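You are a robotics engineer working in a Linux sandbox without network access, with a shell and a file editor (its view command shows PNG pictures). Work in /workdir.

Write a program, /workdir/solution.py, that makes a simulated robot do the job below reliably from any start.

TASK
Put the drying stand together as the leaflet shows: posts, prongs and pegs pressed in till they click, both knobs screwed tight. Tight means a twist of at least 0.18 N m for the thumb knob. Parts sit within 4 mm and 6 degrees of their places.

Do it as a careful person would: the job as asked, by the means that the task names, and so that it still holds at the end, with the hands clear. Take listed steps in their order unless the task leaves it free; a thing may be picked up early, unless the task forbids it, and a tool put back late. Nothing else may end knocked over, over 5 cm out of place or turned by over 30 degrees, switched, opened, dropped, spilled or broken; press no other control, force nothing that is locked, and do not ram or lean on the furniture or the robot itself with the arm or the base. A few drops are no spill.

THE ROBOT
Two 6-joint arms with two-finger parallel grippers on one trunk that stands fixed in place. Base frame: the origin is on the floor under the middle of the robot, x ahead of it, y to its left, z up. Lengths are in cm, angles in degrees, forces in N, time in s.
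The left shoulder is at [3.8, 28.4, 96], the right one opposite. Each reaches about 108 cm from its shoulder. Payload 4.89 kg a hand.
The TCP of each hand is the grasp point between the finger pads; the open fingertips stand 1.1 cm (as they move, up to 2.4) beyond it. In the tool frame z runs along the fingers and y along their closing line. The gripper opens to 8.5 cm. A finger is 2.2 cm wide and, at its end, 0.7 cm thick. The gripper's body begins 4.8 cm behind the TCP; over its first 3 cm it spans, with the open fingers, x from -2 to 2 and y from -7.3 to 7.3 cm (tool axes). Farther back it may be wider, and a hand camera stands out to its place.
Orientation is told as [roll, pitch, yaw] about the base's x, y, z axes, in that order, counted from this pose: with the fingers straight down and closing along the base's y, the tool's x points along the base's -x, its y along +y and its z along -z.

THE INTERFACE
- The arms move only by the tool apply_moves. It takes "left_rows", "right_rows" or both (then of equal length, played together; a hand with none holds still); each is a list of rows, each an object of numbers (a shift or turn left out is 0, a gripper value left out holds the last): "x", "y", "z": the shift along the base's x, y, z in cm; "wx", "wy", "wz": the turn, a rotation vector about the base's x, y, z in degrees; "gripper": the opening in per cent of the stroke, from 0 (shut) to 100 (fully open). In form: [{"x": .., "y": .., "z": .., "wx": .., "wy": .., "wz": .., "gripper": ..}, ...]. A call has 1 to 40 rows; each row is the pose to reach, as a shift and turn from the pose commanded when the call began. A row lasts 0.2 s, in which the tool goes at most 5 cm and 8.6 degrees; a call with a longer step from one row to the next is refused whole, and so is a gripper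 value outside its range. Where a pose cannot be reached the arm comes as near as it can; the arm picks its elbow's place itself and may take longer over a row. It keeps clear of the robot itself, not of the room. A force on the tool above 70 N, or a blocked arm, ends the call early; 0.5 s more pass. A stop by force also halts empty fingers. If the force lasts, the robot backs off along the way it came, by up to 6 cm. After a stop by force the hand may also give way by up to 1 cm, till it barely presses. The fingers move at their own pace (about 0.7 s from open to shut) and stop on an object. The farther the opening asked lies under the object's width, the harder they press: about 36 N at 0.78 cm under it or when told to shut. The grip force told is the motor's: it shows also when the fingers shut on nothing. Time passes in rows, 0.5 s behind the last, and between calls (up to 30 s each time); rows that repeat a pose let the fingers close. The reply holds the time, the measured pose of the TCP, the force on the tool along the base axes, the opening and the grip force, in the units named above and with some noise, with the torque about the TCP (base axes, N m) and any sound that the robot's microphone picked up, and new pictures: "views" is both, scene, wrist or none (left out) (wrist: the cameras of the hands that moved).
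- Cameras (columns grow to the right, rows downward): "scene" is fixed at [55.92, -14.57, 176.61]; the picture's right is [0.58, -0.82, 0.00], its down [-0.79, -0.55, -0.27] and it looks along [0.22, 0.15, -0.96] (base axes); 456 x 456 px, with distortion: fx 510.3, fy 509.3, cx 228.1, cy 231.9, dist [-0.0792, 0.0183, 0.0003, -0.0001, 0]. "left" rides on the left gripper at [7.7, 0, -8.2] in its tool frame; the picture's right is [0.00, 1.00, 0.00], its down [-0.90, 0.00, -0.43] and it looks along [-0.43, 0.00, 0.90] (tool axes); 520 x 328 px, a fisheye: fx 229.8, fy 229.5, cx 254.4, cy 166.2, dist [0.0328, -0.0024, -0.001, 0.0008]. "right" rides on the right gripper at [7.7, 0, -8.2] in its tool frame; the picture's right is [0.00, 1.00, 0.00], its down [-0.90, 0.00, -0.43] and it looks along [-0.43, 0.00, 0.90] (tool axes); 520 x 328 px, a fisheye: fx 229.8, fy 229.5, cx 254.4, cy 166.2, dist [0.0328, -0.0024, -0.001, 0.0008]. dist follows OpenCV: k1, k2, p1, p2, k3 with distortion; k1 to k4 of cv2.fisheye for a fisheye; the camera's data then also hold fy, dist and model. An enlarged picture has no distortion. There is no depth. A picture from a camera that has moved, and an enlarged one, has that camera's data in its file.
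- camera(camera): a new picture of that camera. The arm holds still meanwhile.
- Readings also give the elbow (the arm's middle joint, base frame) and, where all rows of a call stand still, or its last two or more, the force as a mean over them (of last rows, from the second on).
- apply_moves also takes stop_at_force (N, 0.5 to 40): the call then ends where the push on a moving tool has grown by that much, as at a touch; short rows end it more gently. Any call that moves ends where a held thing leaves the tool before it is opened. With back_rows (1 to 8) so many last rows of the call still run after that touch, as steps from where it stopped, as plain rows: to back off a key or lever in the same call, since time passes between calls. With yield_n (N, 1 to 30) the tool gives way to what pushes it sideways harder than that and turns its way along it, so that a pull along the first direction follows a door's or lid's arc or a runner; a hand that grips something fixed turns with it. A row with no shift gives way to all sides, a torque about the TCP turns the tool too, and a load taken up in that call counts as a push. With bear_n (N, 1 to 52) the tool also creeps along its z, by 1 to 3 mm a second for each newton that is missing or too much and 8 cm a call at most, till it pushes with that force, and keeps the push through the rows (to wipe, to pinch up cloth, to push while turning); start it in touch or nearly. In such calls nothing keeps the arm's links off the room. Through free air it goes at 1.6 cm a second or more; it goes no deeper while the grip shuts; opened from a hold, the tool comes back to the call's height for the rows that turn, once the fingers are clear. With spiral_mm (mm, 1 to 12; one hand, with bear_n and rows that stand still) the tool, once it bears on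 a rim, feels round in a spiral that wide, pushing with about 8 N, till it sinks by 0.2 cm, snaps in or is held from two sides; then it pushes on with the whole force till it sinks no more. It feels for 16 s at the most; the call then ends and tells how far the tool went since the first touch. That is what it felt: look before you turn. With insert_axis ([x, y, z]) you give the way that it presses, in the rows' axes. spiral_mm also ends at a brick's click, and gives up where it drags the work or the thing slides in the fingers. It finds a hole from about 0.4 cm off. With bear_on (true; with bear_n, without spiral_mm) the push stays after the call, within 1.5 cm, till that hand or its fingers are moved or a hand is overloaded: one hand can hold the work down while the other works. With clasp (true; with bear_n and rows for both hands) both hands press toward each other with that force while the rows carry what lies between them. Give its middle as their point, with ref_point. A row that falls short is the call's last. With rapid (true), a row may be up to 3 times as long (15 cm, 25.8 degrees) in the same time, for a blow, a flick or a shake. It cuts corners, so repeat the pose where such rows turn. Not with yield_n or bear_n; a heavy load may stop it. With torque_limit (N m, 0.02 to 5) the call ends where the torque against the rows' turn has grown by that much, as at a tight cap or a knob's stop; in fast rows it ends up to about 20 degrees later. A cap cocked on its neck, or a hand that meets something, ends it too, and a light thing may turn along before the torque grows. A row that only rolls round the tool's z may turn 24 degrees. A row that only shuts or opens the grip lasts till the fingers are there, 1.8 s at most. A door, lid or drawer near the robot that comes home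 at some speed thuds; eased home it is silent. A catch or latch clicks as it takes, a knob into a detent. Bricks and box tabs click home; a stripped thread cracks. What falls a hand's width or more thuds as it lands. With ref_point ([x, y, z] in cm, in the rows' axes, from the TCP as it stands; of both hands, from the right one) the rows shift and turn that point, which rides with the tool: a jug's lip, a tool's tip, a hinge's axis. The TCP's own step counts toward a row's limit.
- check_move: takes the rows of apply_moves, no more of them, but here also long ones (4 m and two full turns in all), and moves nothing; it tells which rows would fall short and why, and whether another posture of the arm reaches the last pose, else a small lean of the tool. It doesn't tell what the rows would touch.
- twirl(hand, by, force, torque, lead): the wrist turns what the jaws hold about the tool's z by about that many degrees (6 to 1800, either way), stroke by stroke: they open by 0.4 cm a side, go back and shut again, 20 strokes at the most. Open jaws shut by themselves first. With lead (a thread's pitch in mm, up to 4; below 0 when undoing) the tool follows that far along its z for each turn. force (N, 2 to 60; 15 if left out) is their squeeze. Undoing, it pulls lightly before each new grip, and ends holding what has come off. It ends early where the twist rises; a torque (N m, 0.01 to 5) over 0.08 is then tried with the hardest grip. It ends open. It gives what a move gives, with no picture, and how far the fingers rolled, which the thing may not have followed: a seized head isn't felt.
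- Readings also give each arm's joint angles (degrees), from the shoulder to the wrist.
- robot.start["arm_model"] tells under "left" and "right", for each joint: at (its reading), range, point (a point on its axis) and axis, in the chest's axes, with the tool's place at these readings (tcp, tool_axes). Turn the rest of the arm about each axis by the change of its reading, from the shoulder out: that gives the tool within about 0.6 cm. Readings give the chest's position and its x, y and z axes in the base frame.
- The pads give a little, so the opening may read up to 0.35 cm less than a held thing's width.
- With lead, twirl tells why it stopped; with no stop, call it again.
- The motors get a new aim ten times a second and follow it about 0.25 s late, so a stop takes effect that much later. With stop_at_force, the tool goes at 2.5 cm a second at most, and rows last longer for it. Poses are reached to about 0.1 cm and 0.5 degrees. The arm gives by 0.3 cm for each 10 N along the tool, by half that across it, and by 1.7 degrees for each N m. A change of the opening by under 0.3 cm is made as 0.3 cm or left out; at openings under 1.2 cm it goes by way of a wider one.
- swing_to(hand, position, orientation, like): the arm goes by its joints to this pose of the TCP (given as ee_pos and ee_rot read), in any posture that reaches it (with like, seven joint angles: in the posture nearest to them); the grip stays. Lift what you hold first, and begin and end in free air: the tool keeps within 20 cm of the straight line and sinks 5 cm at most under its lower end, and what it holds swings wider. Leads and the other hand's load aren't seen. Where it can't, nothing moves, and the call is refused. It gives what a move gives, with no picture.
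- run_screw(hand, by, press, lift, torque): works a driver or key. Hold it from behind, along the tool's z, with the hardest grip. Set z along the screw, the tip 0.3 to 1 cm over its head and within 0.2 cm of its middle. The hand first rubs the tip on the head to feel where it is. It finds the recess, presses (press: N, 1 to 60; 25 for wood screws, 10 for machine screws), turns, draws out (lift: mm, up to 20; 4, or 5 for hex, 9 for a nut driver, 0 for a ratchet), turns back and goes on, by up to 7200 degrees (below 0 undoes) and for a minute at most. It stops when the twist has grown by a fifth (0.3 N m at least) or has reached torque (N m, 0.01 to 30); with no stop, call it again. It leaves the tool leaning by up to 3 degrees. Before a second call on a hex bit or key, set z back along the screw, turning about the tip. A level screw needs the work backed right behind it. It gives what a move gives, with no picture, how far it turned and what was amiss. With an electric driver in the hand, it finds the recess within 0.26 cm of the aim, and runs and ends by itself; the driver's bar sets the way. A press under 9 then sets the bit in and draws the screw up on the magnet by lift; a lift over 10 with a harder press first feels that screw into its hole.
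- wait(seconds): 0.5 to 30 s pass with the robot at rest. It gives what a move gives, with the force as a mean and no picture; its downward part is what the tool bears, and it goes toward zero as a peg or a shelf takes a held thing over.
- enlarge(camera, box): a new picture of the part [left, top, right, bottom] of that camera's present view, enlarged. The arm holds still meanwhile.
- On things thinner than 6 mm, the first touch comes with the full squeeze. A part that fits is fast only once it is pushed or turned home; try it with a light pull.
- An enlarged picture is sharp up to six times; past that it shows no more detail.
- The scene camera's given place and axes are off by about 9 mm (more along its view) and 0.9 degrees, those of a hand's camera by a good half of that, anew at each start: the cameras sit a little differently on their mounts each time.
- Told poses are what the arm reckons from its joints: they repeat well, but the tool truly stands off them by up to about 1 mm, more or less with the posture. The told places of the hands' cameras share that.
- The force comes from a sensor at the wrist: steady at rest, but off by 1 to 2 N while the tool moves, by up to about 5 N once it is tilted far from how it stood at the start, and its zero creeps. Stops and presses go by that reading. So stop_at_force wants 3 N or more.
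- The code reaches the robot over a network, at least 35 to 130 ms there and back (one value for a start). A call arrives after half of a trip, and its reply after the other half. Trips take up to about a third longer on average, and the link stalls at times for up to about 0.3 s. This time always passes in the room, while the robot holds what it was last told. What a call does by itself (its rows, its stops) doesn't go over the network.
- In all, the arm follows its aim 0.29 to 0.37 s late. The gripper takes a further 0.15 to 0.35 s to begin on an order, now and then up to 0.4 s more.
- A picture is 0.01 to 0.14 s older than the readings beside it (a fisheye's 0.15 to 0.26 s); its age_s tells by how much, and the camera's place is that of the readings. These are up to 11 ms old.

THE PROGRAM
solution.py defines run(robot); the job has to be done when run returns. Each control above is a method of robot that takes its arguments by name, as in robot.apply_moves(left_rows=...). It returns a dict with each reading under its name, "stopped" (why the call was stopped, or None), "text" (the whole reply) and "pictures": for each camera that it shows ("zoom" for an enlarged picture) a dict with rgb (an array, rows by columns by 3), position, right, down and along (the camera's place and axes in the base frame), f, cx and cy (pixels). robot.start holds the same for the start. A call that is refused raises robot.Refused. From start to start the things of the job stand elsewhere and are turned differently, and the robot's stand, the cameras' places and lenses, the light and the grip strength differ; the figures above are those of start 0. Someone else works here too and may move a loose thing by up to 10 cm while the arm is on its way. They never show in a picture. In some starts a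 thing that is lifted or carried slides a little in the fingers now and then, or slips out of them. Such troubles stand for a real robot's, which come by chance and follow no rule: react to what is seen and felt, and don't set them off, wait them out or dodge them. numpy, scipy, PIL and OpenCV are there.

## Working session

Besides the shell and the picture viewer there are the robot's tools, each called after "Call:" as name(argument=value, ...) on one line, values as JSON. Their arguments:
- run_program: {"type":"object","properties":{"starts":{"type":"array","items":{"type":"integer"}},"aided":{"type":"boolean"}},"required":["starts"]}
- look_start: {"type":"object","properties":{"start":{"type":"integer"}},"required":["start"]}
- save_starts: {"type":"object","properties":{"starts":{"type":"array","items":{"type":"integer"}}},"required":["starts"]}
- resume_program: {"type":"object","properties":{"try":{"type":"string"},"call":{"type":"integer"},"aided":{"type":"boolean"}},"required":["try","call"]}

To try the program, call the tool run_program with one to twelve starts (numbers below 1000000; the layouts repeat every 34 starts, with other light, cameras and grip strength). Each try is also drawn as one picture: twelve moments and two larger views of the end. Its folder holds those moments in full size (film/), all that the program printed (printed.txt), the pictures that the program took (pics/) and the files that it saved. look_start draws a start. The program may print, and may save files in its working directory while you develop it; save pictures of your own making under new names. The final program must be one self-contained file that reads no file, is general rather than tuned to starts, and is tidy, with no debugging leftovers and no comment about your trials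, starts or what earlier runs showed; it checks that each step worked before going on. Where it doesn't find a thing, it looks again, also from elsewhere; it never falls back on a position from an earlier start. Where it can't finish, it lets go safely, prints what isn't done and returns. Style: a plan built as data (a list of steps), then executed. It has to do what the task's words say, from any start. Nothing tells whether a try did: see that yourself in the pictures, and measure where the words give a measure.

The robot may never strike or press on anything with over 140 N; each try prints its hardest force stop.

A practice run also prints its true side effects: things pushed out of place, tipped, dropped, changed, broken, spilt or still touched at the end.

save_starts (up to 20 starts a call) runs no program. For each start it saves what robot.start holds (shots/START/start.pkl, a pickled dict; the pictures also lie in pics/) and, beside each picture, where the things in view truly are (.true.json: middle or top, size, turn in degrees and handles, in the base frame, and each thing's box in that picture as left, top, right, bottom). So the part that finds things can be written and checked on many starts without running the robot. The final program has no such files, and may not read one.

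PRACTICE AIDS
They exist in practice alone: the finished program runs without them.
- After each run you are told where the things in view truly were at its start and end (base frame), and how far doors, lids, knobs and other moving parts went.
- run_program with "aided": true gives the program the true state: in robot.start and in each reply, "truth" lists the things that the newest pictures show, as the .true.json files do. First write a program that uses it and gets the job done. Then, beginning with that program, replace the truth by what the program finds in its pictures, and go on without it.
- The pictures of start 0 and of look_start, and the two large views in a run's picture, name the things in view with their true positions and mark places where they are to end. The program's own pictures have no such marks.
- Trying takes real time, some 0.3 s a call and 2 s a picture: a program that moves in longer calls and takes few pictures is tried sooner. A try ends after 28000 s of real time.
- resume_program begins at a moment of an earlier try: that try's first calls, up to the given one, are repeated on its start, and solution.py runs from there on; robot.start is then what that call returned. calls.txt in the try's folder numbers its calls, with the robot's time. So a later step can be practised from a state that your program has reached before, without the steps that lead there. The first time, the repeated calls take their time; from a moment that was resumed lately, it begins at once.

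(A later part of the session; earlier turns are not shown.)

```bash
cd /workdir; cat src/50_vision.py
```

```text
# ---------------------------------------------------------------------------- seeing

# A colour is a stretch in the plane (log R/G, log G/B), counted from the grey of the mat.
COLOURS = {"white": ((-0.06, -0.02), (0.015, 0.015), 0.028),
           "rim": ((-0.11, -0.11), (0.08, 0.08), 0.04),
           "steel": ((-0.04, -0.04), (0.27, 0.33), 0.07),
           "cream": ((0.0, 0.17), (0.09, 0.35), 0.04),
           "wood": ((0.15, 0.23), (0.29, 0.44), 0.035),
           "board": ((0.2, 0.14), (0.3, 0.26), 0.028),
           "green": ((-0.18, 0.25), (-0.29, 0.41), 0.055)}
TONES = np.array([[0.3, 2, 0], [0.5, -2, 2], [0.2, 0, -2]], np.float32)
PIXEL_OFFSET = 0.25
WHITE_LEVEL = 264


@dataclass
class Camera:
    """What has been learnt about a camera: the error of its mount, and its colour cast."""
    mount: np.ndarray = field(default_factory=lambda: np.zeros(6))
    grey: np.ndarray = None


class View:
    """One picture with its lens, and the spheres of the robot that hide part of it."""

    def __init__(self, picture, camera, screens):
        self.camera, self.screens, self.marks = camera, screens, []
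        left, _, right = np.linalg.svd(np.c_[picture["right"], picture["down"], picture["along"]])
        self.told = pose(picture["position"])
        self.told[:3, :3] = left @ right
        self.model, self.distortion = picture.get("model"), picture.get("dist")
        self.focal = np.array([picture["f"], picture.get("fy", picture["f"])])
        self.centre = np.array([picture["cx"], picture["cy"]]) - PIXEL_OFFSET * bool(self.model)
        self.blur = 1.0 if self.model else 1.6
        rgb = picture["rgb"].astype(np.float32)
        self.size = np.array(rgb.shape[1::-1])
        self.tones = rgb @ TONES
        light = -np.log(1 - cv2.GaussianBlur(rgb, (0, 0), 0.6 * self.blur) / WHITE_LEVEL)
        red, green, blue = cv2.split(np.log(light + 0.015))
        self.hues = cv2.merge([red - green, green - blue, green])
        if camera.grey is None:
            camera.grey = self.commonest_hue()
        self.hues[..., :2] -= camera.grey

    @property
    def frame(self):
        return self.told @ pose(self.camera.mount[:3], self.camera.mount[3:])

    @property
    def eye(self):
        return self.frame[:3, 3]

    def scale(self, points):
        """How many pixels a centimetre takes at these points."""
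        return self.focal[0] / length(points - self.eye)

    def pixels(self, points):
        frame = self.frame
        local = (points - frame[:3, 3]) @ frame[:3, :3]
        flat, depth, k = local[..., :2], local[..., 2:], self.distortion
        if self.model == "fisheye":
            radius = length(flat)[..., None] + 1e-9
            angle = np.minimum(np.arctan2(radius, depth), 1.5)
            flat = flat / radius * angle * np.polyval([*k[::-1], 1], angle ** 2)
        else:
            flat = flat / np.maximum(depth, 0.01)
            if self.model:
                square = np.minimum((flat ** 2).sum(axis=-1, keepdims=True), 1)
                tangent = np.array([k[3], k[2]])
                flat = (flat * (np.polyval([k[4], k[1], k[0], 1], square) + 2 * (flat @ tangent)[..., None])
                        + square * tangent)
        return flat * self.focal + self.centre

    def within(self, pixels, margin=2.0):
        margin = np.asarray(margin)[..., None]
        inside = ((pixels > margin) & (pixels < self.size - 1 - margin)).all(axis=-1)
        if self.model == "fisheye":
            inside &= length(pixels - self.centre) < 0.47 * self.size[0] - margin[..., 0]
        return inside

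    @staticmethod
    def sample(layers, pixels):
        flat = pixels.reshape(-1, 2).astype(np.float32)
        padded = np.resize(flat, (len(flat) // 1000 + 1, 1000, 2))
        values = cv2.remap(layers, padded, None, cv2.INTER_LINEAR, borderMode=cv2.BORDER_REPLICATE)
        return values.reshape(-1, 3)[:len(flat)].reshape(*pixels.shape[:-1], 3)

    def commonest_hue(self):
        """The colour that most of the table's working area shows, which is the grey mat's."""
        pixels = self.pixels(grid((66, 96), (-25, 45), 1.0) + TABLE * UP)
        hues = self.sample(self.hues, pixels[self.within(pixels)])
        hues = hues[hues[:, 2] > -1.4, :2]
        alike = length(hues[::5, None] - hues) < 0.03
        return hues[alike[alike.sum(axis=1).argmax()]].mean(axis=0)

    def differs(self, earlier, points):
        """Which points look different from how they did in an earlier picture taken from the same place."""
        change = cv2.GaussianBlur(self.hues - earlier.hues, (0, 0), 1.2)
        return contrast(self.sample(cv2.dilate(np.abs(change), np.ones((5, 5))), self.pixels(points)), 0) > 0.3

    def shows(self, points, solids):
        """Which points lie in the picture with neither the robot nor a solid in front."""
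        eye = self.eye
        rays, far = unit(points - eye), length(points - eye)
        free = self.within(self.pixels(points))
        centres = self.screens[:, :3] - eye
        along = rays @ centres.T
        free &= ~((along > 0) & (along - self.screens[:, 3] < far[:, None])
                  & (length(centres) ** 2 - along ** 2 < self.screens[:, 3] ** 2)).any(axis=1)
        for solid in solids:
            free &= solid.entry(eye, rays) > far - 0.15
        return free


def likeness(hues, colour):
    """How well these hues fit a colour, from 0 to 1; the hue of a highlight is less sure."""
    start, end, spread = COLOURS[colour]
    spread = spread * (1 + 4 * np.clip(hues[..., 2] - 0.15, 0, 1.2) ** 1.5)
    run, offset = np.subtract(end, start), hues[..., :2] - start
    offset = offset - np.clip(offset @ run / (run @ run), 0, 1)[..., None] * run
    return np.exp(-0.5 * (offset ** 2).sum(axis=-1) / spread ** 2)


def contrast(first, second):
    return length((first - second) * (3, 3, 1))


def border_likeness(inner, outer, colour):
    """How well pairs of hues fit the inside and the outside of an edge of a thing of this colour."""
    step = inner[..., 2] - outer[..., 2]
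    if colour == "dark":
        return np.clip(-step / 0.35, 0, 1)
    if colour in ("steel", "rim"):
        return np.minimum(1, contrast(inner, outer) / 0.25) * likeness(inner, colour)
    same_light = np.exp(-(np.maximum(step, 0) / 0.2) ** 2) if colour != "board" else 1
    return likeness(inner, colour) * (1 - likeness(outer, colour) * same_light)


@dataclass
class Edges:
    """Points on a thing's edges, in its frame, each with its tangent and the way to the outside."""
    points: np.ndarray
    tangents: np.ndarray
    outward: np.ndarray
    colours: np.ndarray

    def __getitem__(self, chosen):
        return Edges(*(values[chosen] for values in vars(self).values()))

    def __len__(self):
        return len(self.points)


def trace(polygon, normal, spacing, fewest, colour):
    """Evenly spaced edge points round a convex polygon; normal(points) is the plane's normal there."""
    sides = np.roll(polygon, -1, axis=0) - polygon
    run = np.r_[0, np.cumsum(length(sides))]
    count = int(max(fewest, run[-1] / spacing))
    along = (np.arange(count) + 0.5) * run[-1] / count
    side = np.searchsorted(run, along) - 1
    tangents = unit(sides[side])
    points = polygon[side] + (along - run[side])[:, None] * tangents
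    outward = unit(np.cross(tangents, normal(points)))
    outward *= np.sign((outward * (points - polygon.mean(axis=0))).sum(axis=1))[:, None]
    return Edges(points, tangents, outward, np.full(count, colour, "U8"))


def outline(shape, frame, eye, spacing, fewest=20):
    """The edges that a thing in this pose shows to the eye: its silhouette, holes and rims."""
    eye = place(inverse(frame), eye)
    found = []
    for solid in shape.solids:
        if not solid.colour:
            continue
        rays = unit(solid.corners - eye)
        axis = unit(rays.mean(axis=0))
        flat = (rays / np.maximum(rays @ axis, 0.02)[:, None]) @ np.linalg.svd(axis[None])[2][1:].T
        hull = cv2.convexHull(np.float32(1000 * flat), returnPoints=False)[:, 0]
        edges = trace(solid.corners[hull], lambda points: points - eye, spacing, fewest, solid.colour)
        rays = unit(edges.points + 0.04 * edges.outward - eye)
        bare = np.ones(len(edges), bool)
        for other in shape.solids:
            if other is not solid and other.colour == solid.colour:
                bare &= np.isinf(other.entry(eye, rays))
        found.append(edges[bare])
    for polygons, colour in ((shape.holes, "dark"), (shape.rims, "rim")):
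        found += [trace(polygon, lambda points: UP, spacing, fewest, colour) for polygon in polygons
                  if unit(eye - polygon[0])[2] * (1 if polygon[0, 2] else -1) > 0.25]
    return Edges(*map(np.concatenate, zip(*(vars(edges).values() for edges in found))))


def visible_outline(thing, view, things, spacing=None):
    spacing = spacing or max(5 * view.blur / view.scale(thing.middle),
                             thing.shape.girth / (160 if view.model else 600))
    edges = outline(thing.shape, thing.pose, view.eye, spacing)
    others = [solid for other in things if other is not thing for solid in other.solids]
    points = place(thing.pose, edges.points + 0.04 * edges.outward)
    return edges[view.shows(points, others + thing.solids)]


def pad_marks(tool, gap, eye):
    """The finger pads and their free edges, which show a hand's camera where it sits."""
    tip = fingertip(gap) - 0.3
    pads = Shape("pads", [box((-PAD_HALF_WIDTH, PAD_HALF_WIDTH), (side, side + np.copysign(0.7, side)),
                              (tip - PAD_LENGTH, tip), "dark") for side in (gap / 2, -gap / 2)])
    edges = outline(pads, tool, eye, 0.1)
    across, behind = np.abs(edges.points[:, 1]) - gap / 2, tip - edges.points[:, 2]
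    return Thing(pads, tool), edges[(behind < 0.4) | (across < 0.01) & (behind < 1.5)]


def measure_edges(view, frame, edges, reach):
    """Look across each edge point, up to reach to either side, for the edge in the picture.

    Gives the pixels found, the normals there, and how well each looks like the edge sought.
    """
    points = place(frame, edges.points)
    pixels = view.pixels(points)
    along = unit(view.pixels(points + 0.01 * edges.tangents @ frame[:3, :3].T) - pixels)
    normals = along[:, ::-1] * (1, -1)
    out = view.pixels(points + 0.01 * edges.outward @ frame[:3, :3].T) - pixels
    normals *= np.sign((normals * out).sum(axis=1))[:, None]
    radius = np.clip(reach * view.scale(points), 1.5 * view.blur, 40)
    depth = round(3.5 * view.blur)
    count = int(2 * radius.max()) + depth + 1
    offsets = np.arange(-count, count + 1) / 2
    lines = pixels[:, None] + offsets[:, None] * normals[:, None]
    tones = sum(view.sample(view.tones, lines + side * along[:, None]) for side in (-1, 0, 1)) / 3
    slope = 2 * ndimage.gaussian_filter1d(tones, 1.3 * view.blur, axis=1, order=1)
    strength = length(slope)
    hues = view.sample(view.hues, lines)
    inner, outer = np.roll(hues, depth, axis=1), np.roll(hues, -depth, axis=1)
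    fit = np.zeros(strength.shape)
    for colour in set(edges.colours):
        rows = edges.colours == colour
        fit[rows] = border_likeness(inner[rows], outer[rows], colour)
    peak = (strength >= np.roll(strength, 1, axis=1)) & (strength > np.roll(strength, -1, axis=1))
    peak &= (np.abs(offsets) <= radius[:, None]) & (strength > 2.5 / view.blur)
    merit = peak * np.sqrt(strength) * (fit + 0.1) * np.exp(-0.5 * (offsets / radius[:, None]) ** 2)
    rows, best = np.arange(len(edges)), merit[:, 1:-1].argmax(axis=1) + 1
    before, top, after = (strength[rows, best + step] for step in (-1, 0, 1))
    offset = offsets[best] + 0.25 * (before - after) / np.minimum(before - 2 * top + after, -1e-6)
    seen = pixels + offset[:, None] * normals
    found = (merit[rows, best] > 0) & view.within(seen, 3 * view.blur)
    return np.where(found[:, None], seen, pixels), normals, found * (fit[rows, best] + 0.1) / 1.1


def refine(loose, views, things, reaches, cameras=()):
    """Fit things, and the mounts of cameras, to the edges in the views.

    loose maps each thing to how far it may well be off: three shifts and three turns, along
    its own axes and about its hinge.  Gives for each thing the share of its edges that fit, as
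    a mean over their colours.
    """
    starts = {thing: thing.pose for thing in loose}
    scales = np.array([*loose.values()] + [(0.6, 0.6, 0.6, 0.6, 0.6, 0.6)] * len(cameras), float)

    def adopt(values):
        changes = values.reshape(-1, 6) * scales
        for (thing, start), change in zip(starts.items(), changes):
            thing.pose = start @ pose(thing.hinge + change[:3], change[3:]) @ pose(-thing.hinge)
        for camera, change in zip(cameras, changes[len(starts):]):
            camera.mount = change

    def misses(thing, view, edges, seen, normals):
        return ((view.pixels(place(thing.pose, edges.points)) - seen) * normals).sum(axis=1)

    def residuals(values):
        adopt(values)
        return np.concatenate([values] + [weight * misses(*sight) for sight, weight in weighted])

    values = np.concatenate([np.zeros(6 * len(starts))] + [camera.mount / 0.6 for camera in cameras])
    for reach in reaches:
        sights = []
        for view in views:
            subjects = [(thing, visible_outline(thing, view, things)) for thing in loose]
            for thing, edges in subjects + (view.marks if cameras and reach < 0.5 else []):
                if len(edges):
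                    seen, normals, fit = measure_edges(view, thing.pose, edges, reach)
                    noise = max(0.45 * view.blur, reach * view.scale(thing.middle) / 6)
                    sights.append(((thing, view, edges, seen, normals), fit, noise))
        for _ in range(3):
            weighted = [(sight, np.sqrt(fit / (noise ** 2 + misses(*sight) ** 2 / 2) / 4))
                        for sight, fit, noise in sights]
            values = least_squares(residuals, values, method="lm", max_nfev=2).x
            adopt(values)
    tallies = {thing: {} for thing in loose}
    for sight, fit, noise in sights:
        good, colours = (fit > 0.3) * np.exp(-0.5 * (misses(*sight) / noise / 1.8) ** 2), sight[2].colours
        for colour in set(colours):
            tallies.get(sight[0], {}).setdefault(colour, []).extend(good[colours == colour])
    return {thing: np.mean([np.mean(good) for good in kinds.values() if len(good) > 8] or [0.0])
            for thing, kinds in tallies.items()}


def agreement(thing, views, things):
    """How closely a thing's edges lie on those in the views, from 0 to 1.

    In each view the few edges that run across count as much as those that run upright.
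    """
    shares = []
    for view in views:
        edges = visible_outline(thing, view, things, 3 * view.blur / view.scale(thing.middle))
        if len(edges):
            seen, normals, fit = measure_edges(view, thing.pose, edges, 0.1)
            misses = length(seen - view.pixels(place(thing.pose, edges.points))) / view.blur
            good, across = (fit > 0.3) * np.exp(-0.5 * misses ** 2), np.abs(normals[:, 1]) > 0.7
            shares += [good[some].mean() for some in (across, ~across) if some.sum() > 4]
    return np.mean(shares or [0.0])


def scores_in(view, shape, frame, shifts, things, depth, count):
    """How well the colours on either side of a thing's edges fit, from 0 to 1, for each shift.

    Edges that cannot be seen, or along which the colour changes, count as a poor fit.
    """
    edges = outline(shape, frame, view.eye, shape.girth / 60, 4)
    edges = edges[np.unique(np.linspace(0, len(edges) - 1, count).astype(int))]
    points = place(frame, edges.points)
    steps = depth * np.array([-edges.outward, edges.outward, -edges.tangents, edges.tangents])
    pixels = view.pixels((points + steps @ frame[:3, :3].T)[:, None] + shifts[:, None])
    known = view.within(pixels[1])
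    if things is not None:
        known &= view.shows(points + shifts.mean(axis=0),
                            [solid for other in things for solid in other.solids])
    inner, outer, behind, ahead = (view.sample(view.hues, side) for side in pixels)
    across, along = contrast(inner, outer) ** 2, contrast(behind, ahead) ** 2
    fit = across / (across + 2 * along + 1e-4)
    for colour in set(edges.colours):
        some = edges.colours == colour
        fit[:, some] *= border_likeness(inner[:, some], outer[:, some], colour)
    weights = np.where(known, 1, 0.3)
    return (weights * np.where(known, fit, 0.2)).sum(axis=1) / weights.sum(axis=1)


def search(shape, frames, shifts, views, depth, things=None):
    """Try a thing in these poses, each moved by these shifts; gives (score, pose), the best first.

    If the shifts are small, things may list what can hide it.
    """
    results = []
    for frame in frames:
        alive = shifts
        for count, survivors in ((14, 400), (90, 150))[len(shifts) < 300:]:
            scores = np.mean([scores_in(view, shape, frame, alive, things, depth, count)
                              for view in views], axis=0)
            best = np.argsort(-scores)[:survivors]
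            alive, scores = alive[best], scores[best]
        results += [(score, shifted(frame, shift)) for score, shift in zip(scores, alive)]
    return sorted(results, key=lambda result: -result[0])
```

```bash
cd /workdir; cat src/60_body.py src/70_cell.py
```

```text
# ---------------------------------------------------------------------------- moving

MOST_ROWS = 40
TOUCH = 4.0
GIVE_DOWN, GIVE_ASIDE = 0.052, 0.03


class Trouble(Exception):
    """A step did not go as planned; weight tells how much patience that uses up."""

    def __init__(self, why, weight=1):
        super().__init__(why)
        self.weight = weight


def eased(efforts):
    """Where the rows of a move lie, as shares of it, given its effort (in rows) so far at each share."""
    total = efforts[-1]
    count = int(np.ceil(total + 1.5))
    speeds = np.minimum(1, 0.35 * np.minimum(np.arange(count) + 1, count - np.arange(count)))
    while speeds.sum() < total:
        speeds = np.insert(speeds, count // 2, 1.0)
    return np.interp(np.cumsum(speeds) / speeds.sum() * total, efforts,
                     np.linspace(0, 1, len(efforts)))


def nearest_on(path, tool):
    """The pose on a path that is nearest to the tool's."""
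    fine = np.linspace(path[:-1], path[1:], 20).reshape(-1, 4, 4)
    best = fine[length(((fine - tool) * (15, 15, 15, 1)).reshape(-1, 16)).argmin()]
    return pose(best[:3, 3], Rotation.from_matrix(best[:3, :3]).as_rotvec(degrees=True))


class Body:
    """The robot's controls, in terms of absolute poses; heard holds the sounds that catches have made."""

    def __init__(self, robot):
        self.robot = robot
        self.readings = dict(robot.start)
        self.aim = {hand: self.tool(hand) for hand in HANDS}
        self.cameras = {name: Camera() for name in (*HANDS, "scene")}
        self.idle = {hand: np.zeros(3) for hand in HANDS}
        self.heard = set()

    def tool(self, hand):
        turn = Rotation.from_euler("xyz", self.readings[hand + "_ee_rot"], degrees=True)
        return pose(self.readings[hand + "_ee_pos"], turn.as_rotvec(degrees=True)) @ TOOL_DOWN

    def gap(self, hand):
        return self.readings[hand + "_finger_gap"]

    def force(self, hand):
        return np.array(self.readings.get(hand + "_mean force") or self.readings[hand + "_contact_force"])

    def torque(self, hand):
        return np.array(self.readings[hand + "_ft_torque"])

    def listen(self, reply):
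        self.heard.update(re.findall("snap|pop", str(reply.get("heard"))))
        return reply

    def send(self, hand, rows, **options):
        """One call of apply_moves; gives why it was stopped, or None."""
        try:
            self.readings = self.listen(self.robot.apply_moves(**{hand + "_rows": rows}, **options))
        except self.robot.Refused as refusal:
            raise Trouble(str(refusal)) from refusal
        return self.readings["stopped"]

    def play(self, hand, tools, pressing=False, **options):
        """Go through these poses, one a row; gives why the arm was stopped, or None."""
        for first in range(0, len(tools), MOST_ROWS):
            chunk, aim = np.array(tools[first:first + MOST_ROWS]), self.aim[hand]
            rows, last = [], np.zeros(3)
            for shift, turn in zip(chunk[:, :3, 3] - aim[:3, 3], turn_between(aim, chunk)):
                last = min(turn, turn - 360 * unit(turn), key=lambda way: length(way - last))
                rows.append(dict(zip(("x", "y", "z", "wx", "wy", "wz"), map(float, [*shift, *last]))))
            stopped = self.send(hand, rows, **options)
            tool = self.tool(hand)
            aim = nearest_on([aim, *chunk], tool) if stopped else chunk[-1]
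            astray = length(tool[:3, 3] - aim[:3, 3]) > 0.3 or length(turn_between(tool, aim)) > 1.5
            self.aim[hand] = tool if astray and (stopped or not pressing) else aim
            if stopped:
                return stopped
        return None

    def line(self, hand, goal, step=2.5, **options):
        """Go straight to a pose, by at most step a row."""
        start = self.aim[hand]
        shift, turn = goal[:3, 3] - start[:3, 3], turn_between(start, goal)
        shares = eased([0, max(length(shift) / step, length(turn) / 6, 0.01)])
        tools = [shifted(turned(start, share * turn, start[:3, 3]), share * shift) for share in shares]
        return self.play(hand, tools + tools[-1:], **options)

    def shift(self, hand, shift, step=2.5, **options):
        return self.line(hand, shifted(self.aim[hand], shift), step, **options)

    def nudge(self, hand, turn, about):
        """Make a small turn by way of a larger one, which the arm follows more exactly."""
        goal = turned(self.aim[hand], turn, about)
        self.line(hand, shifted(turned(goal, 1.6 * unit(turn), about), 0.3 * UP))
        return self.play(hand, [goal] * 3)

    def pause(self, hand):
        """Hold still, for new readings."""
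        self.play(hand, [self.aim[hand]] * 3, pressing=True)

    def tare(self, hand):
        """Note what the force sensor reads while the tool touches nothing."""
        self.pause(hand)
        self.idle[hand] = self.force(hand)

    def bearing(self, hand):
        """How hard the tool pushes down."""
        return (self.force(hand) - self.idle[hand])[2]

    def bear_more(self, hand, force):
        """Move the aim so that a tool that rests on something pushes down this much harder, and straight."""
        aside = np.clip(self.force(hand) - self.idle[hand], -4, 4) * (1, 1, 0)
        goal = shifted(self.aim[hand], GIVE_ASIDE * aside - GIVE_DOWN * force * UP)
        return self.play(hand, [goal] * 3, pressing=True)

    def bear(self, hand, force):
        """Push down with about this force."""
        for _ in range(5):
            missing = force - self.bearing(hand)
            if abs(missing) < 1 + 0.05 * force:
                return
            self.bear_more(hand, np.clip(missing, -20, 8))

    def relax(self, hand):
        """Stop pushing and pulling."""
        goal = self.aim[hand].copy()
        goal[:3, 3] = self.tool(hand)[:3, 3]
        return self.play(hand, [goal] * 3, pressing=True)

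    def follow(self, hand, corners):
        """Go along a path in joint space, slowing down at its corners."""
        tools = []
        for start, end in zip(corners, corners[1:]):
            fine = forward(hand, np.linspace(start, end, 60))[0]
            efforts = np.maximum(length(np.diff(fine[:, :3, 3], axis=0)) / 4.2,
                                 length(turn_between(fine[:-1], fine[1:])) / 7.5) + 1e-6
            shares = eased(np.r_[0, np.cumsum(efforts)])
            tools += list(forward(hand, start + shares[:, None] * (end - start))[0])
        return self.play(hand, tools + tools[-1:])

    def grip(self, hand, gap):
        """Set the fingers' opening and wait for them."""
        row = {"gripper": float(np.clip(100 * gap / STROKE, 0, 100))}
        return self.send(hand, [row, row])

    def screens(self):
        """The spheres of both arms and hands, which hide things from the cameras."""
        spheres = []
        for hand in HANDS:
            tool, on_hand = self.tool(hand), hand_spheres(self.gap(hand))[:-2]
            spheres += [np.c_[place(tool, on_hand[:, :3]), on_hand[:, 3]],
                        np.c_[forward(hand, solve(hand, tool))[1][0], ARM_RADII]]
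        return np.vstack(spheres)

    def look(self, camera):
        picture = self.listen(self.robot.camera(camera=camera))["pictures"][camera]
        view = View(picture, self.cameras[camera], self.screens())
        if camera in HANDS:
            view.marks = [pad_marks(self.tool(camera), self.gap(camera), view.eye)]
        return view

    def zoom(self, camera, view, points):
        """An enlarged picture of the part of a fresh view that shows these points."""
        pixels = view.pixels(np.asarray(points))
        half = np.clip(np.ptp(pixels, axis=0).max() / 2, view.size[0] / 11, view.size.min() / 2 - 1)
        middle = np.clip((pixels.min(axis=0) + pixels.max(axis=0)) / 2, half, view.size - half - 1)
        corners = [round(value) for value in (*(middle - half), *(middle + half))]
        picture = self.listen(self.robot.enlarge(camera=camera, box=corners))["pictures"]["zoom"]
        return View(picture, self.cameras[camera], self.screens())


# ---------------------------------------------------------------------------- getting about

PARKED = {"left": tool_pose((42, 47, 108), 0, 0), "right": tool_pose((42, -47, 108), 0, 0)}
TALLEST = TABLE + 21
UNSEEN = {BASE: box((TABLE_EDGE, 140), (-110, 110), (0, TALLEST)),
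          BOARD: box((TABLE_EDGE, 140), (-110, 110), (0, TALLEST)),
          LEAFLET: box((100, 140), (-110, 110), (0, TABLE + 28))}


class Cell:
    """The robot among the things that it knows of."""

    def __init__(self, robot):
        self.body = Body(robot)
        self.things = []
        self.held = {}
        self.lost = []
        self.scene = self.first_scene = None
        self.taken_from = None
        self.way_out = APPROACH * UP

    def all(self, shape):
        return [thing for thing in self.things if thing.shape.name == shape.name]

    @property
    def base(self):
        return self.all(BASE)[0]

    def in_seat(self, step):
        """The part that is known to be in a step's place, or None."""
        return next((part for part in self.all(step.shape)
                     if part.seat is not None and length(part.seat[:2, 3] - step.spot) < 1), None)

    def follow_base(self):
        """Keep the fitted parts with the base after it has been measured anew."""
        for thing in self.things:
            if thing.seat is not None:
                thing.pose = self.base.pose @ thing.seat

    def forget(self, *things):
        """Give up the places of things; the board and its rods are only known together."""
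        if any(thing.shape in (BOARD, *RODS) for thing in things):
            things += tuple(thing for thing in self.things
                            if thing.is_loose and thing.shape in (BOARD, *RODS))
        self.things = [thing for thing in self.things if thing not in things]
        self.lost = [*things, *self.lost]
        self.scene = None

    def solids(self, *without):
        """The obstacles: the room, the known things, and the space where tall ones may yet be."""
        without = [*without, *self.held.values()]
        return (ROOM + [solid for shape, solid in UNSEEN.items() if not self.all(shape)]
                + [solid for thing in self.things if thing not in without for solid in thing.solids])

    def spheres(self, hand):
        """The spheres of a hand and of what it holds, in the tool frame."""
        load = [load_spheres(self.held[hand].shape, self.held[hand].grip)] if hand in self.held else []
        return np.vstack([hand_spheres(self.body.gap(hand)), *load])

    def is_parked(self, hand):
        return length(self.body.tool(hand)[:3, 3] - PARKED[hand][:3, 3]) < 2

    def carried(self, hand):
        """The part in a hand, with its pose brought up to date."""
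        part = self.held[hand]
        part.pose = self.body.tool(hand) @ inverse(part.grip)
        return part

    def travel(self, hand, goal):
        """Take a hand, with what it holds, to a pose by a free path, the other arm out of the way."""
        body, other = self.body, HANDS[hand == "left"]
        if goal is not PARKED[hand] and not self.is_parked(other):
            self.travel(other, PARKED[other])
        start, spheres = body.aim[hand], self.spheres(hand)
        solids = [solid for solid in self.solids() + arm_solids(other, body.tool(other))
                  if solid not in UNSEEN.values() or hand_clearance(start, spheres, [solid]) > 0]
        corners = Router(hand, spheres, solids, start, goal).path()
        if not corners:
            body.shift(hand, 2 * unit(UP - start[:3, 2]), step=0.4, stop_at_force=2 * TOUCH)
            raise Trouble("no free path")
        stopped = body.follow(hand, corners)
        if hand in self.held:
            self.carried(hand)
        if stopped:
            self.scene = None
            raise Trouble(stopped)

    def free_near(self, hand, tool):
        """The nearest pose above or behind this one that the arm reaches with room to spare, or None."""
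        home = -outward_to(hand, tool[:3, 3])
        shifts = sorted(itertools.product(range(0, 40, 2), range(0, 20, 2)), key=lambda s: np.hypot(*s))
        tools = np.array([shifted(tool, up * UP + back * home) for back, up in shifts])
        joints = solve(hand, tools)
        room = arm_clearance(hand, joints, self.spheres(hand), self.solids())
        free = np.flatnonzero((room > SAFE + 0.2) & (joints[:, 2] > 22))
        return tools[free[0]] if len(free) else None

    def park(self):
        """Lift each hand out from among the things, and take it beside the table."""
        for hand in HANDS:
            if self.is_parked(hand):
                continue
            tool, spheres = self.body.aim[hand], self.spheres(hand)
            rise = TALLEST + SAFE - (place(tool, spheres[:, :3])[:, 2] - spheres[:, 3]).min()
            above = self.free_near(hand, shifted(tool, rise * UP)) if rise > 0 else None
            if above is not None:
                self.travel(hand, above)
            self.travel(hand, PARKED[hand])

    def viewpoint(self, hand, point, distance, aside, tilt):
        """A free pose from which the hand's camera sees a point, turned aside from the arm's line."""
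        line = outward_to(hand, point)
        tool = tool_pose(point, np.degrees(np.arctan2(line[1], line[0])) + aside, tilt)
        return self.free_near(hand, tool @ pose(-CAMERA - distance * unit(np.array([-0.2, 0, 1]))))

    def views_of(self, point, distance, angles, hand=None):
        """Pictures of a point from an empty hand's camera, one for each (aside, tilt) in reach."""
        empty = [other for other in HANDS if other not in self.held]
        hand = hand or min(empty, key=lambda other: length(point - PARKED[other][:3, 3])
                           + 25 * self.is_parked(other))
        views = []
        for aside, tilt in angles:
            tool = self.viewpoint(hand, point, distance, aside, tilt)
            if tool is not None:
                self.travel(hand, tool)
                if self.body.gap(hand) < KNOB.width:
                    self.body.grip(hand, opening(KNOB))
                views.append(self.body.look(hand))
        return views
```

```bash
cd /workdir; cat src/75_finding.py
```

```text
# ---------------------------------------------------------------------------- finding

WORK_AREA = ((63, 104), (-48, 56))
LEAFLET_AREA = ((90, 116), (-30, 50))
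SEARCH_STEPS = {"base": 0.8, "board": 0.8, "leaflet": 0.8, "rail": 0.6, "post": 0.6,
                "prong": 0.5, "peg": 0.5, "knob": 0.35, "holder": 0.3}
AROUND = [(50, 22), (0, -15), (-50, 22)]
FIXED = (0.005,) * 6
FINE = (0.6, 0.35, 0.2, 0.15)
INVENTORY = [(BASE, 1), (BOARD, 1), (RAIL, 1), (HOLDER, 1), (KNOB, 2), (POST, 2), (PRONG, 2), (PEG, 2)]


def sliding(thing, shift, turn):
    """How far a thing that rests on something may be off: along the level, and about the vertical."""
    axes = np.abs(thing.pose[:3, :3].T)
    return (*(axes @ (shift, shift, 0.002)), *(axes @ (0.005, 0.005, turn)))


def lies(shape):
    """The ways in which a thing may lie, as (shape, roll, level), the usual one first."""
    if not shape.width:
        return [(STOCKED_BOARD, 0, 0.0)] * (shape is BOARD) + [(shape, 0, 0.0)]
    if shape.name == "rail":
        return [(RAIL, 0, 1.1), (RAIL_ON_EDGE, 0, 0.3), (RAIL, 0, BASE_TOP)]
    return [(shape, roll, level) for roll in (0, shape.lying) for level in (BOARD_TOP, BASE_TOP)]


def hunt(shape, roll, level, view, things, earlier=None):
    """Where in a view, among known things, a thing that lies this way may be, each with its merit.

    Given an earlier picture, only the places that have changed since are tried.
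    """
    step, solids = SEARCH_STEPS[shape.name], [solid for thing in things for solid in thing.solids]
    turn = 360 if roll else 360 / shape.symmetry if shape.symmetry else 1
    yaws = np.arange(0, turn, min(30, 500 * step / shape.girth))
    frames = np.array([resting(shape, TABLE + level, yaw, roll) for yaw in yaws])
    shifts = grid(*LEAFLET_AREA if shape is LEAFLET else WORK_AREA, step)
    top = max(solid.at(frames[0]).corners[:, 2].max() for solid in shape.solids)
    shifts = shifts[view.shows(shifts + top * UP, solids)]
    if shape.width:
        shifts = shifts[np.abs(levels_at(shifts, things) - TABLE - level) < 1.9]
    if earlier:
        shifts = shifts[view.differs(earlier, shifts + Thing(shape, frames[0]).middle)]
    if not len(shifts):
        return {}
    centre, spotted = shifts.mean(axis=0), {}
    for score, frame in search(shape, shifted(frames, centre), shifts - centre, [view], step)[:1500]:
        thing = Thing(shape, frame)
        if (all(length(thing.middle - other.middle) > 2.5 for other in spotted)
                and could_lie(thing, things) and not is_echo(thing, view, things)):
            spotted[thing] = score
        if len(spotted) == 5:
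            break
    reaches = np.array([2, 1, 0.5, 0.4]) * step
    shares = {thing: refine({thing: np.maximum(sliding(thing, 1, 3), 0.5)}, [view], things, reaches)[thing]
              for thing in spotted}
    return {thing: share + 2 * spotted[thing] for thing, share in shares.items()
            if share > (0.25 if earlier else 0.4)}


def levels_at(points, things, margin=0.0):
    """The heights of the surfaces at these points: the table's, the board's or the base's."""
    levels = np.full(len(points), TABLE)
    for solid in (solid for thing in things if thing.shape in (BOARD, BASE) for solid in thing.solids):
        if not solid.is_round:
            over = replace(solid, half=solid.half + 99 * UP).distance(points) < margin
            levels[over] = np.maximum(levels[over], solid.corners[:, 2].max())
    return levels


def levels_under(part, things, margin):
    return levels_at(place(part.pose, part.shape.core), things, margin)


def could_lie(thing, things):
    """Whether a thing is on the table, and neither floats nor reaches into one of these things."""
    points = place(thing.pose, thing.shape.core)
    lowest = min(solid.corners[:, 2].min() for solid in thing.solids)
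    return (thing.middle[0] > TABLE_EDGE and lowest < levels_at(points, things, 1.0).max() + 1.3
            and clearance(points, 0, [solid for other in things for solid in other.solids]) > -0.4)


def is_echo(thing, view, things):
    """Whether most of a thing lies in line with known parts, whose edges it may have borrowed."""
    rays = unit(place(thing.pose, thing.shape.core) - view.eye)
    hits = [solid.entry(view.eye, rays) for other in things if other.shape.width for solid in other.solids]
    return bool(hits) and np.isfinite(hits).any(axis=0).mean() > 0.65


def guesses(part):
    """The ways in which a spotted part may truly lie, as (shape, roll, yaw)."""
    shape, yaw = part.shape, heading(part.pose)
    if shape.name == "rail":
        return [(RAIL, 0, yaw), (RAIL_ON_EDGE, 0, yaw)]
    if shape is KNOB:
        return [(KNOB, 0, 0), (KNOB, 180, 0)] + [(KNOB, 90, yaw + turn) for turn in range(0, 360, 45)]
    if lean(part.pose) > 45:
        return [(shape, shape.lying, yaw), (shape, shape.lying, yaw + 180)]
    return [(shape, 0, turn) for turn in (range(0, 90, 18) if shape is POST else [0])]


def measure(part, views, things):
    """The best fit of a loose part near where it was spotted, as (share of its edges that fit, part).

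    It is tried lying flat on what is under it and, unless that is even ground, lying askew.
    Which end of a post is its top shows only by the stud.
    """
    def fitted(shape, roll, yaw, loose=None):
        level = levels_under(part, things, 0.1).max()
        way = Thing(shape, shifted(resting(shape, level, yaw, roll), part.middle * (1, 1, 0)))
        frames = [turned(way.pose, turn * 140 / shape.girth * UP, way.middle) for turn in (-1, 0, 1)]
        way.pose = search(shape, frames, grid((-2.8, 2.8), (-2.8, 2.8), 0.4), views, 0.4, things)[0][1]
        share = refine({way: loose or sliding(way, 1, 10)}, views, things, (1.2, *FINE))[way]
        stud = agreement(Thing(STUD, way.pose), views, things) if shape is POST else 0
        return share + stud / 2, share, way, roll

    merit, share, flat, roll = max((fitted(*way) for way in guesses(part)), key=lambda fit: fit[0])
    near = [solid for thing in things for solid in thing.solids if thing.shape.width or solid.is_round]
    if (np.ptp(np.r_[levels_under(flat, things, 1.0), levels_under(flat, things, -1.0)]) < 0.1
            and clearance(place(flat.pose, flat.shape.core), flat.shape.spheres[:, 3], near) > 0.3):
        return share, flat
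    askew = [fitted(RAIL if flat.shape is RAIL_ON_EDGE else flat.shape, roll + more, heading(flat.pose) + flip,
                    (1, 1, 1, 15, 15, 10)) for more in (0, 25, -25) for flip in (0, 180)[:1 + (roll > 0)]]
    best = max(askew, key=lambda fit: fit[0])
    return best[1:3] if best[0] > merit + 0.07 else (share, flat)


def confirm_part(cell, *rivals):
    """Look at a loose part from three sides; gives the best fit for these sightings, or None."""
    views = cell.views_of(rivals[0].middle, 20 + rivals[0].shape.girth / 12, AROUND)
    fits = [measure(part, views, cell.things) for part in rivals if len(views) > 1]
    fits = [(share, part) for share, part in fits if share > 0.42 and could_lie(part, cell.things)
            and not all(is_echo(part, view, cell.things) for view in views)]
    return [max(fits, key=lambda fit: fit[0])[1]] if fits else None


def confirm_base(cell, base):
    """Measure the base with the hands' cameras, and with it how they sit on their mounts."""
    hands = [hand for hand in HANDS if hand not in cell.held]
    cameras = [cell.body.cameras[hand] for hand in hands]
    views = [view for hand in hands for view in
             cell.views_of(base.middle, 29, [(-65, 0), (0, 28), (0, -15), (65, 0)], hand)]
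    frames = [base.pose @ yawed(turn + flip) for turn in (-2, 0, 2) for flip in (0, 180)]
    frames = [pose((*frame[:2, 3], TABLE), (0, 0, heading(frame))) for frame in frames]
    base.pose = search(BASE, frames, grid((-4, 4), (-4, 4), 0.6), views, 0.8)[0][1]
    mounts = [camera.mount for camera in cameras]
    refine({base: sliding(base, 1, 2)}, views, cell.things, (1.5, 1.0, 0.6, 0.45, 0.45), cameras)
    if refine({base: sliding(base, 0.2, 1)}, views, cell.things, (0.3, 0.3, 0.2, 0.12), cameras)[base] > 0.55:
        return [base]
    for camera, mount in zip(cameras, mounts):
        camera.mount = mount
    return None


def confirm_board(cell, board):
    """Measure the board with the rods that stand in it, and how the scene camera sits."""
    views, fits = cell.views_of(board.pose[:3, 3] + UP, 32, [(40, 20), (-40, 20)]), []
    for flip in (0, 180) if views else ():
        frames = [pose((*board.pose[:2, 3], TABLE), (0, 0, heading(board.pose) + flip + turn))
                  for turn in (-2, 0, 2)]
        stocked = Thing(STOCKED_BOARD,
                        search(STOCKED_BOARD, frames, grid((-4, 4), (-4, 4), 0.5), views, 0.5)[0][1])
        refine({stocked: sliding(stocked, 1, 2)}, views, cell.things, FINE)
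        found = [Thing(shape, stocked.pose @ slot) for shape, slot in [(BOARD, pose()), *BOARD_SLOTS]]
        shares = refine(dict.fromkeys(found, FIXED), views, cell.things + found, (0.25,))
        if shares[found[0]] > 0.62 and could_lie(found[0], cell.things):
            found = [thing for thing in found if shares[thing] > 0.4]
            fits.append((sum(map(shares.get, found)) - 0.1 * bool(flip), found))
    if not fits:
        return None
    found = max(fits, key=lambda fit: fit[0])[1]
    refine(dict.fromkeys([cell.base, *found], FIXED), [cell.scene], cell.things + found,
           (3.0, 2.0, 1.2, 0.7, 0.4, 0.2), [cell.body.cameras["scene"]])
    return found


def is_gone(thing, view, things):
    """Whether a view shows the place of a thing well, and the thing is not in it."""
    in_sight = len(visible_outline(thing, view, things, thing.shape.girth / 60))
    return in_sight > 30 and refine({thing: FIXED}, [view], things, (0.5,))[thing] < 0.2


def review(cell):
    """Look over the table with the hands away, and give up the places of things that have moved."""
    cell.park()
    scene = cell.body.look("scene")
    cell.forget(*(thing for thing in cell.things if thing.is_loose and is_gone(thing, scene, cell.things)))
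    cell.scene, cell.first_scene = scene, cell.first_scene or scene


def overviews(cell):
    """Pictures that show much of the table: the scene camera's, then a hand's from high up."""
    yield cell.scene
    review(cell)
    yield cell.scene
    for y, aside in ((-28, 0), (-12, 40), (4, -40), (20, 0), (38, 0)):
        yield from cell.views_of(np.array([86, y, TABLE]), 36, [(aside, 0)])


def sightings(cell, shape):
    """Where a thing of this shape may be, the likeliest place first; for each, how it may lie there.

    The base and the board are first sought where they were, a part where the table has changed.
    """
    if not shape.width:
        yield from [[thing] for thing in cell.lost
                    if thing.shape is shape and not is_gone(thing, cell.scene, cell.things)][:1]
    for view in overviews(cell):
        rounds = [(lies(shape)[:1], None), (lies(shape)[1:], None)]
        if shape.width and view is cell.scene and view is not cell.first_scene:
            rounds = [(lies(shape), cell.first_scene), (lies(shape), None)]
        elif shape in RODS or view is not cell.scene:
            rounds = [(lies(shape), None)]
        for ways, earlier in rounds:
            merits = {thing: merit for way in ways
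                      for thing, merit in hunt(*way, view, cell.things, earlier).items()}
            ranked = sorted(merits, key=merits.get, reverse=True)
            for _ in range(3 if view is cell.scene else 2):
                near = [thing for thing in ranked if length(thing.middle - ranked[0].middle) < shape.girth / 6]
                rivals = {(thing.shape, lean(thing.pose) > 45): thing for thing in near[::-1]}
                if near:
                    yield [near[0]] + [thing for thing in rivals.values() if thing is not near[0]] * bool(shape.width)
                ranked = [thing for thing in ranked if thing not in near]


def find(cell, shape):
    """Find one more thing of this shape, and add it to the known ones."""
    confirm, refuted = {BASE: confirm_base, BOARD: confirm_board}.get(shape, confirm_part), []
    for rivals in sightings(cell, shape):
        if sum(length(rivals[0].middle - middle) < 2 for middle in refuted) < 2:
            found = confirm(cell, *rivals)
            if found:
                cell.things += found
                return found[0]
            refuted.append(rivals[0].middle)
    cell.forget(*(thing for thing in cell.things if thing.is_loose))
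    raise Trouble(f"the {shape.name} is nowhere to be seen", weight=3)


def track_base(cell, views):
    """Measure the base anew, which the work may have pushed a little; tells whether it is seen."""
    base, before = cell.base, cell.base.pose
    stayed = refine({base: sliding(base, 0.2, 0.3)}, views, cell.things, FINE)[base], base.pose
    frames = [before @ yawed(turn) for turn in range(-6, 7, 2)]
    others = [thing for thing in cell.things if thing is not base]
    base.pose = search(BASE, frames, grid((-1.8, 1.8), (-1.8, 1.8), 0.3), views, 0.3, others)[0][1]
    moved = refine({base: sliding(base, 0.5, 2)}, views, cell.things, FINE)[base] - 0.1, base.pose
    share, base.pose = max(stayed, moved, key=lambda way: way[0])
    if share < 0.3:
        base.pose = before
    cell.follow_base()
    return share >= 0.3


def seen_in_seat(cell, step, views, give):
    """The part that these views show in a step's place, within give of its height; or None."""
    track_base(cell, views)
    frame = cell.base.pose @ step.seat
    seen = Thing(step.shape, shifted(frame, give / 3 * UP))
    others = [thing for thing in cell.things if thing is not cell.in_seat(step)]
    share = refine({seen: (0.2, 0.2, give / 2, 2, 2, 2)}, views, others, (max(give, 0.6), *FINE))[seen]
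    off = place(inverse(frame), seen.middle) - seen.hinge
    if share > 0.35 and length(off[:2]) < 0.4 and abs(off[2]) < give and lean(seen.pose) < 6:
        seen.seat = shifted(step.seat, off[2] * UP)
        return seen
    return None


def take_stock(cell, step):
    """Find every thing whose place is not known; the step's own part may be in its seat."""
    while True:
        if not cell.scene:
            review(cell)
        if cell.all(BOARD) and not cell.all(LEAFLET):
            merits = hunt(LEAFLET, 0, 0.0, cell.scene, cell.things)
            cell.things += sorted(merits, key=merits.get)[-1:]
        shape = next((shape for shape, count in INVENTORY if len(cell.all(shape)) < count), None)
        if not shape:
            return
        part = None
        if shape is step.shape and not cell.in_seat(step):
            middle = place(cell.base.pose @ step.seat, shape.height / 2 * UP)
            part = seen_in_seat(cell, step, cell.views_of(middle, 22, AROUND), 1.1)
        if part:
            cell.things.append(part)
        else:
            find(cell, shape)
        cell.follow_base()
```

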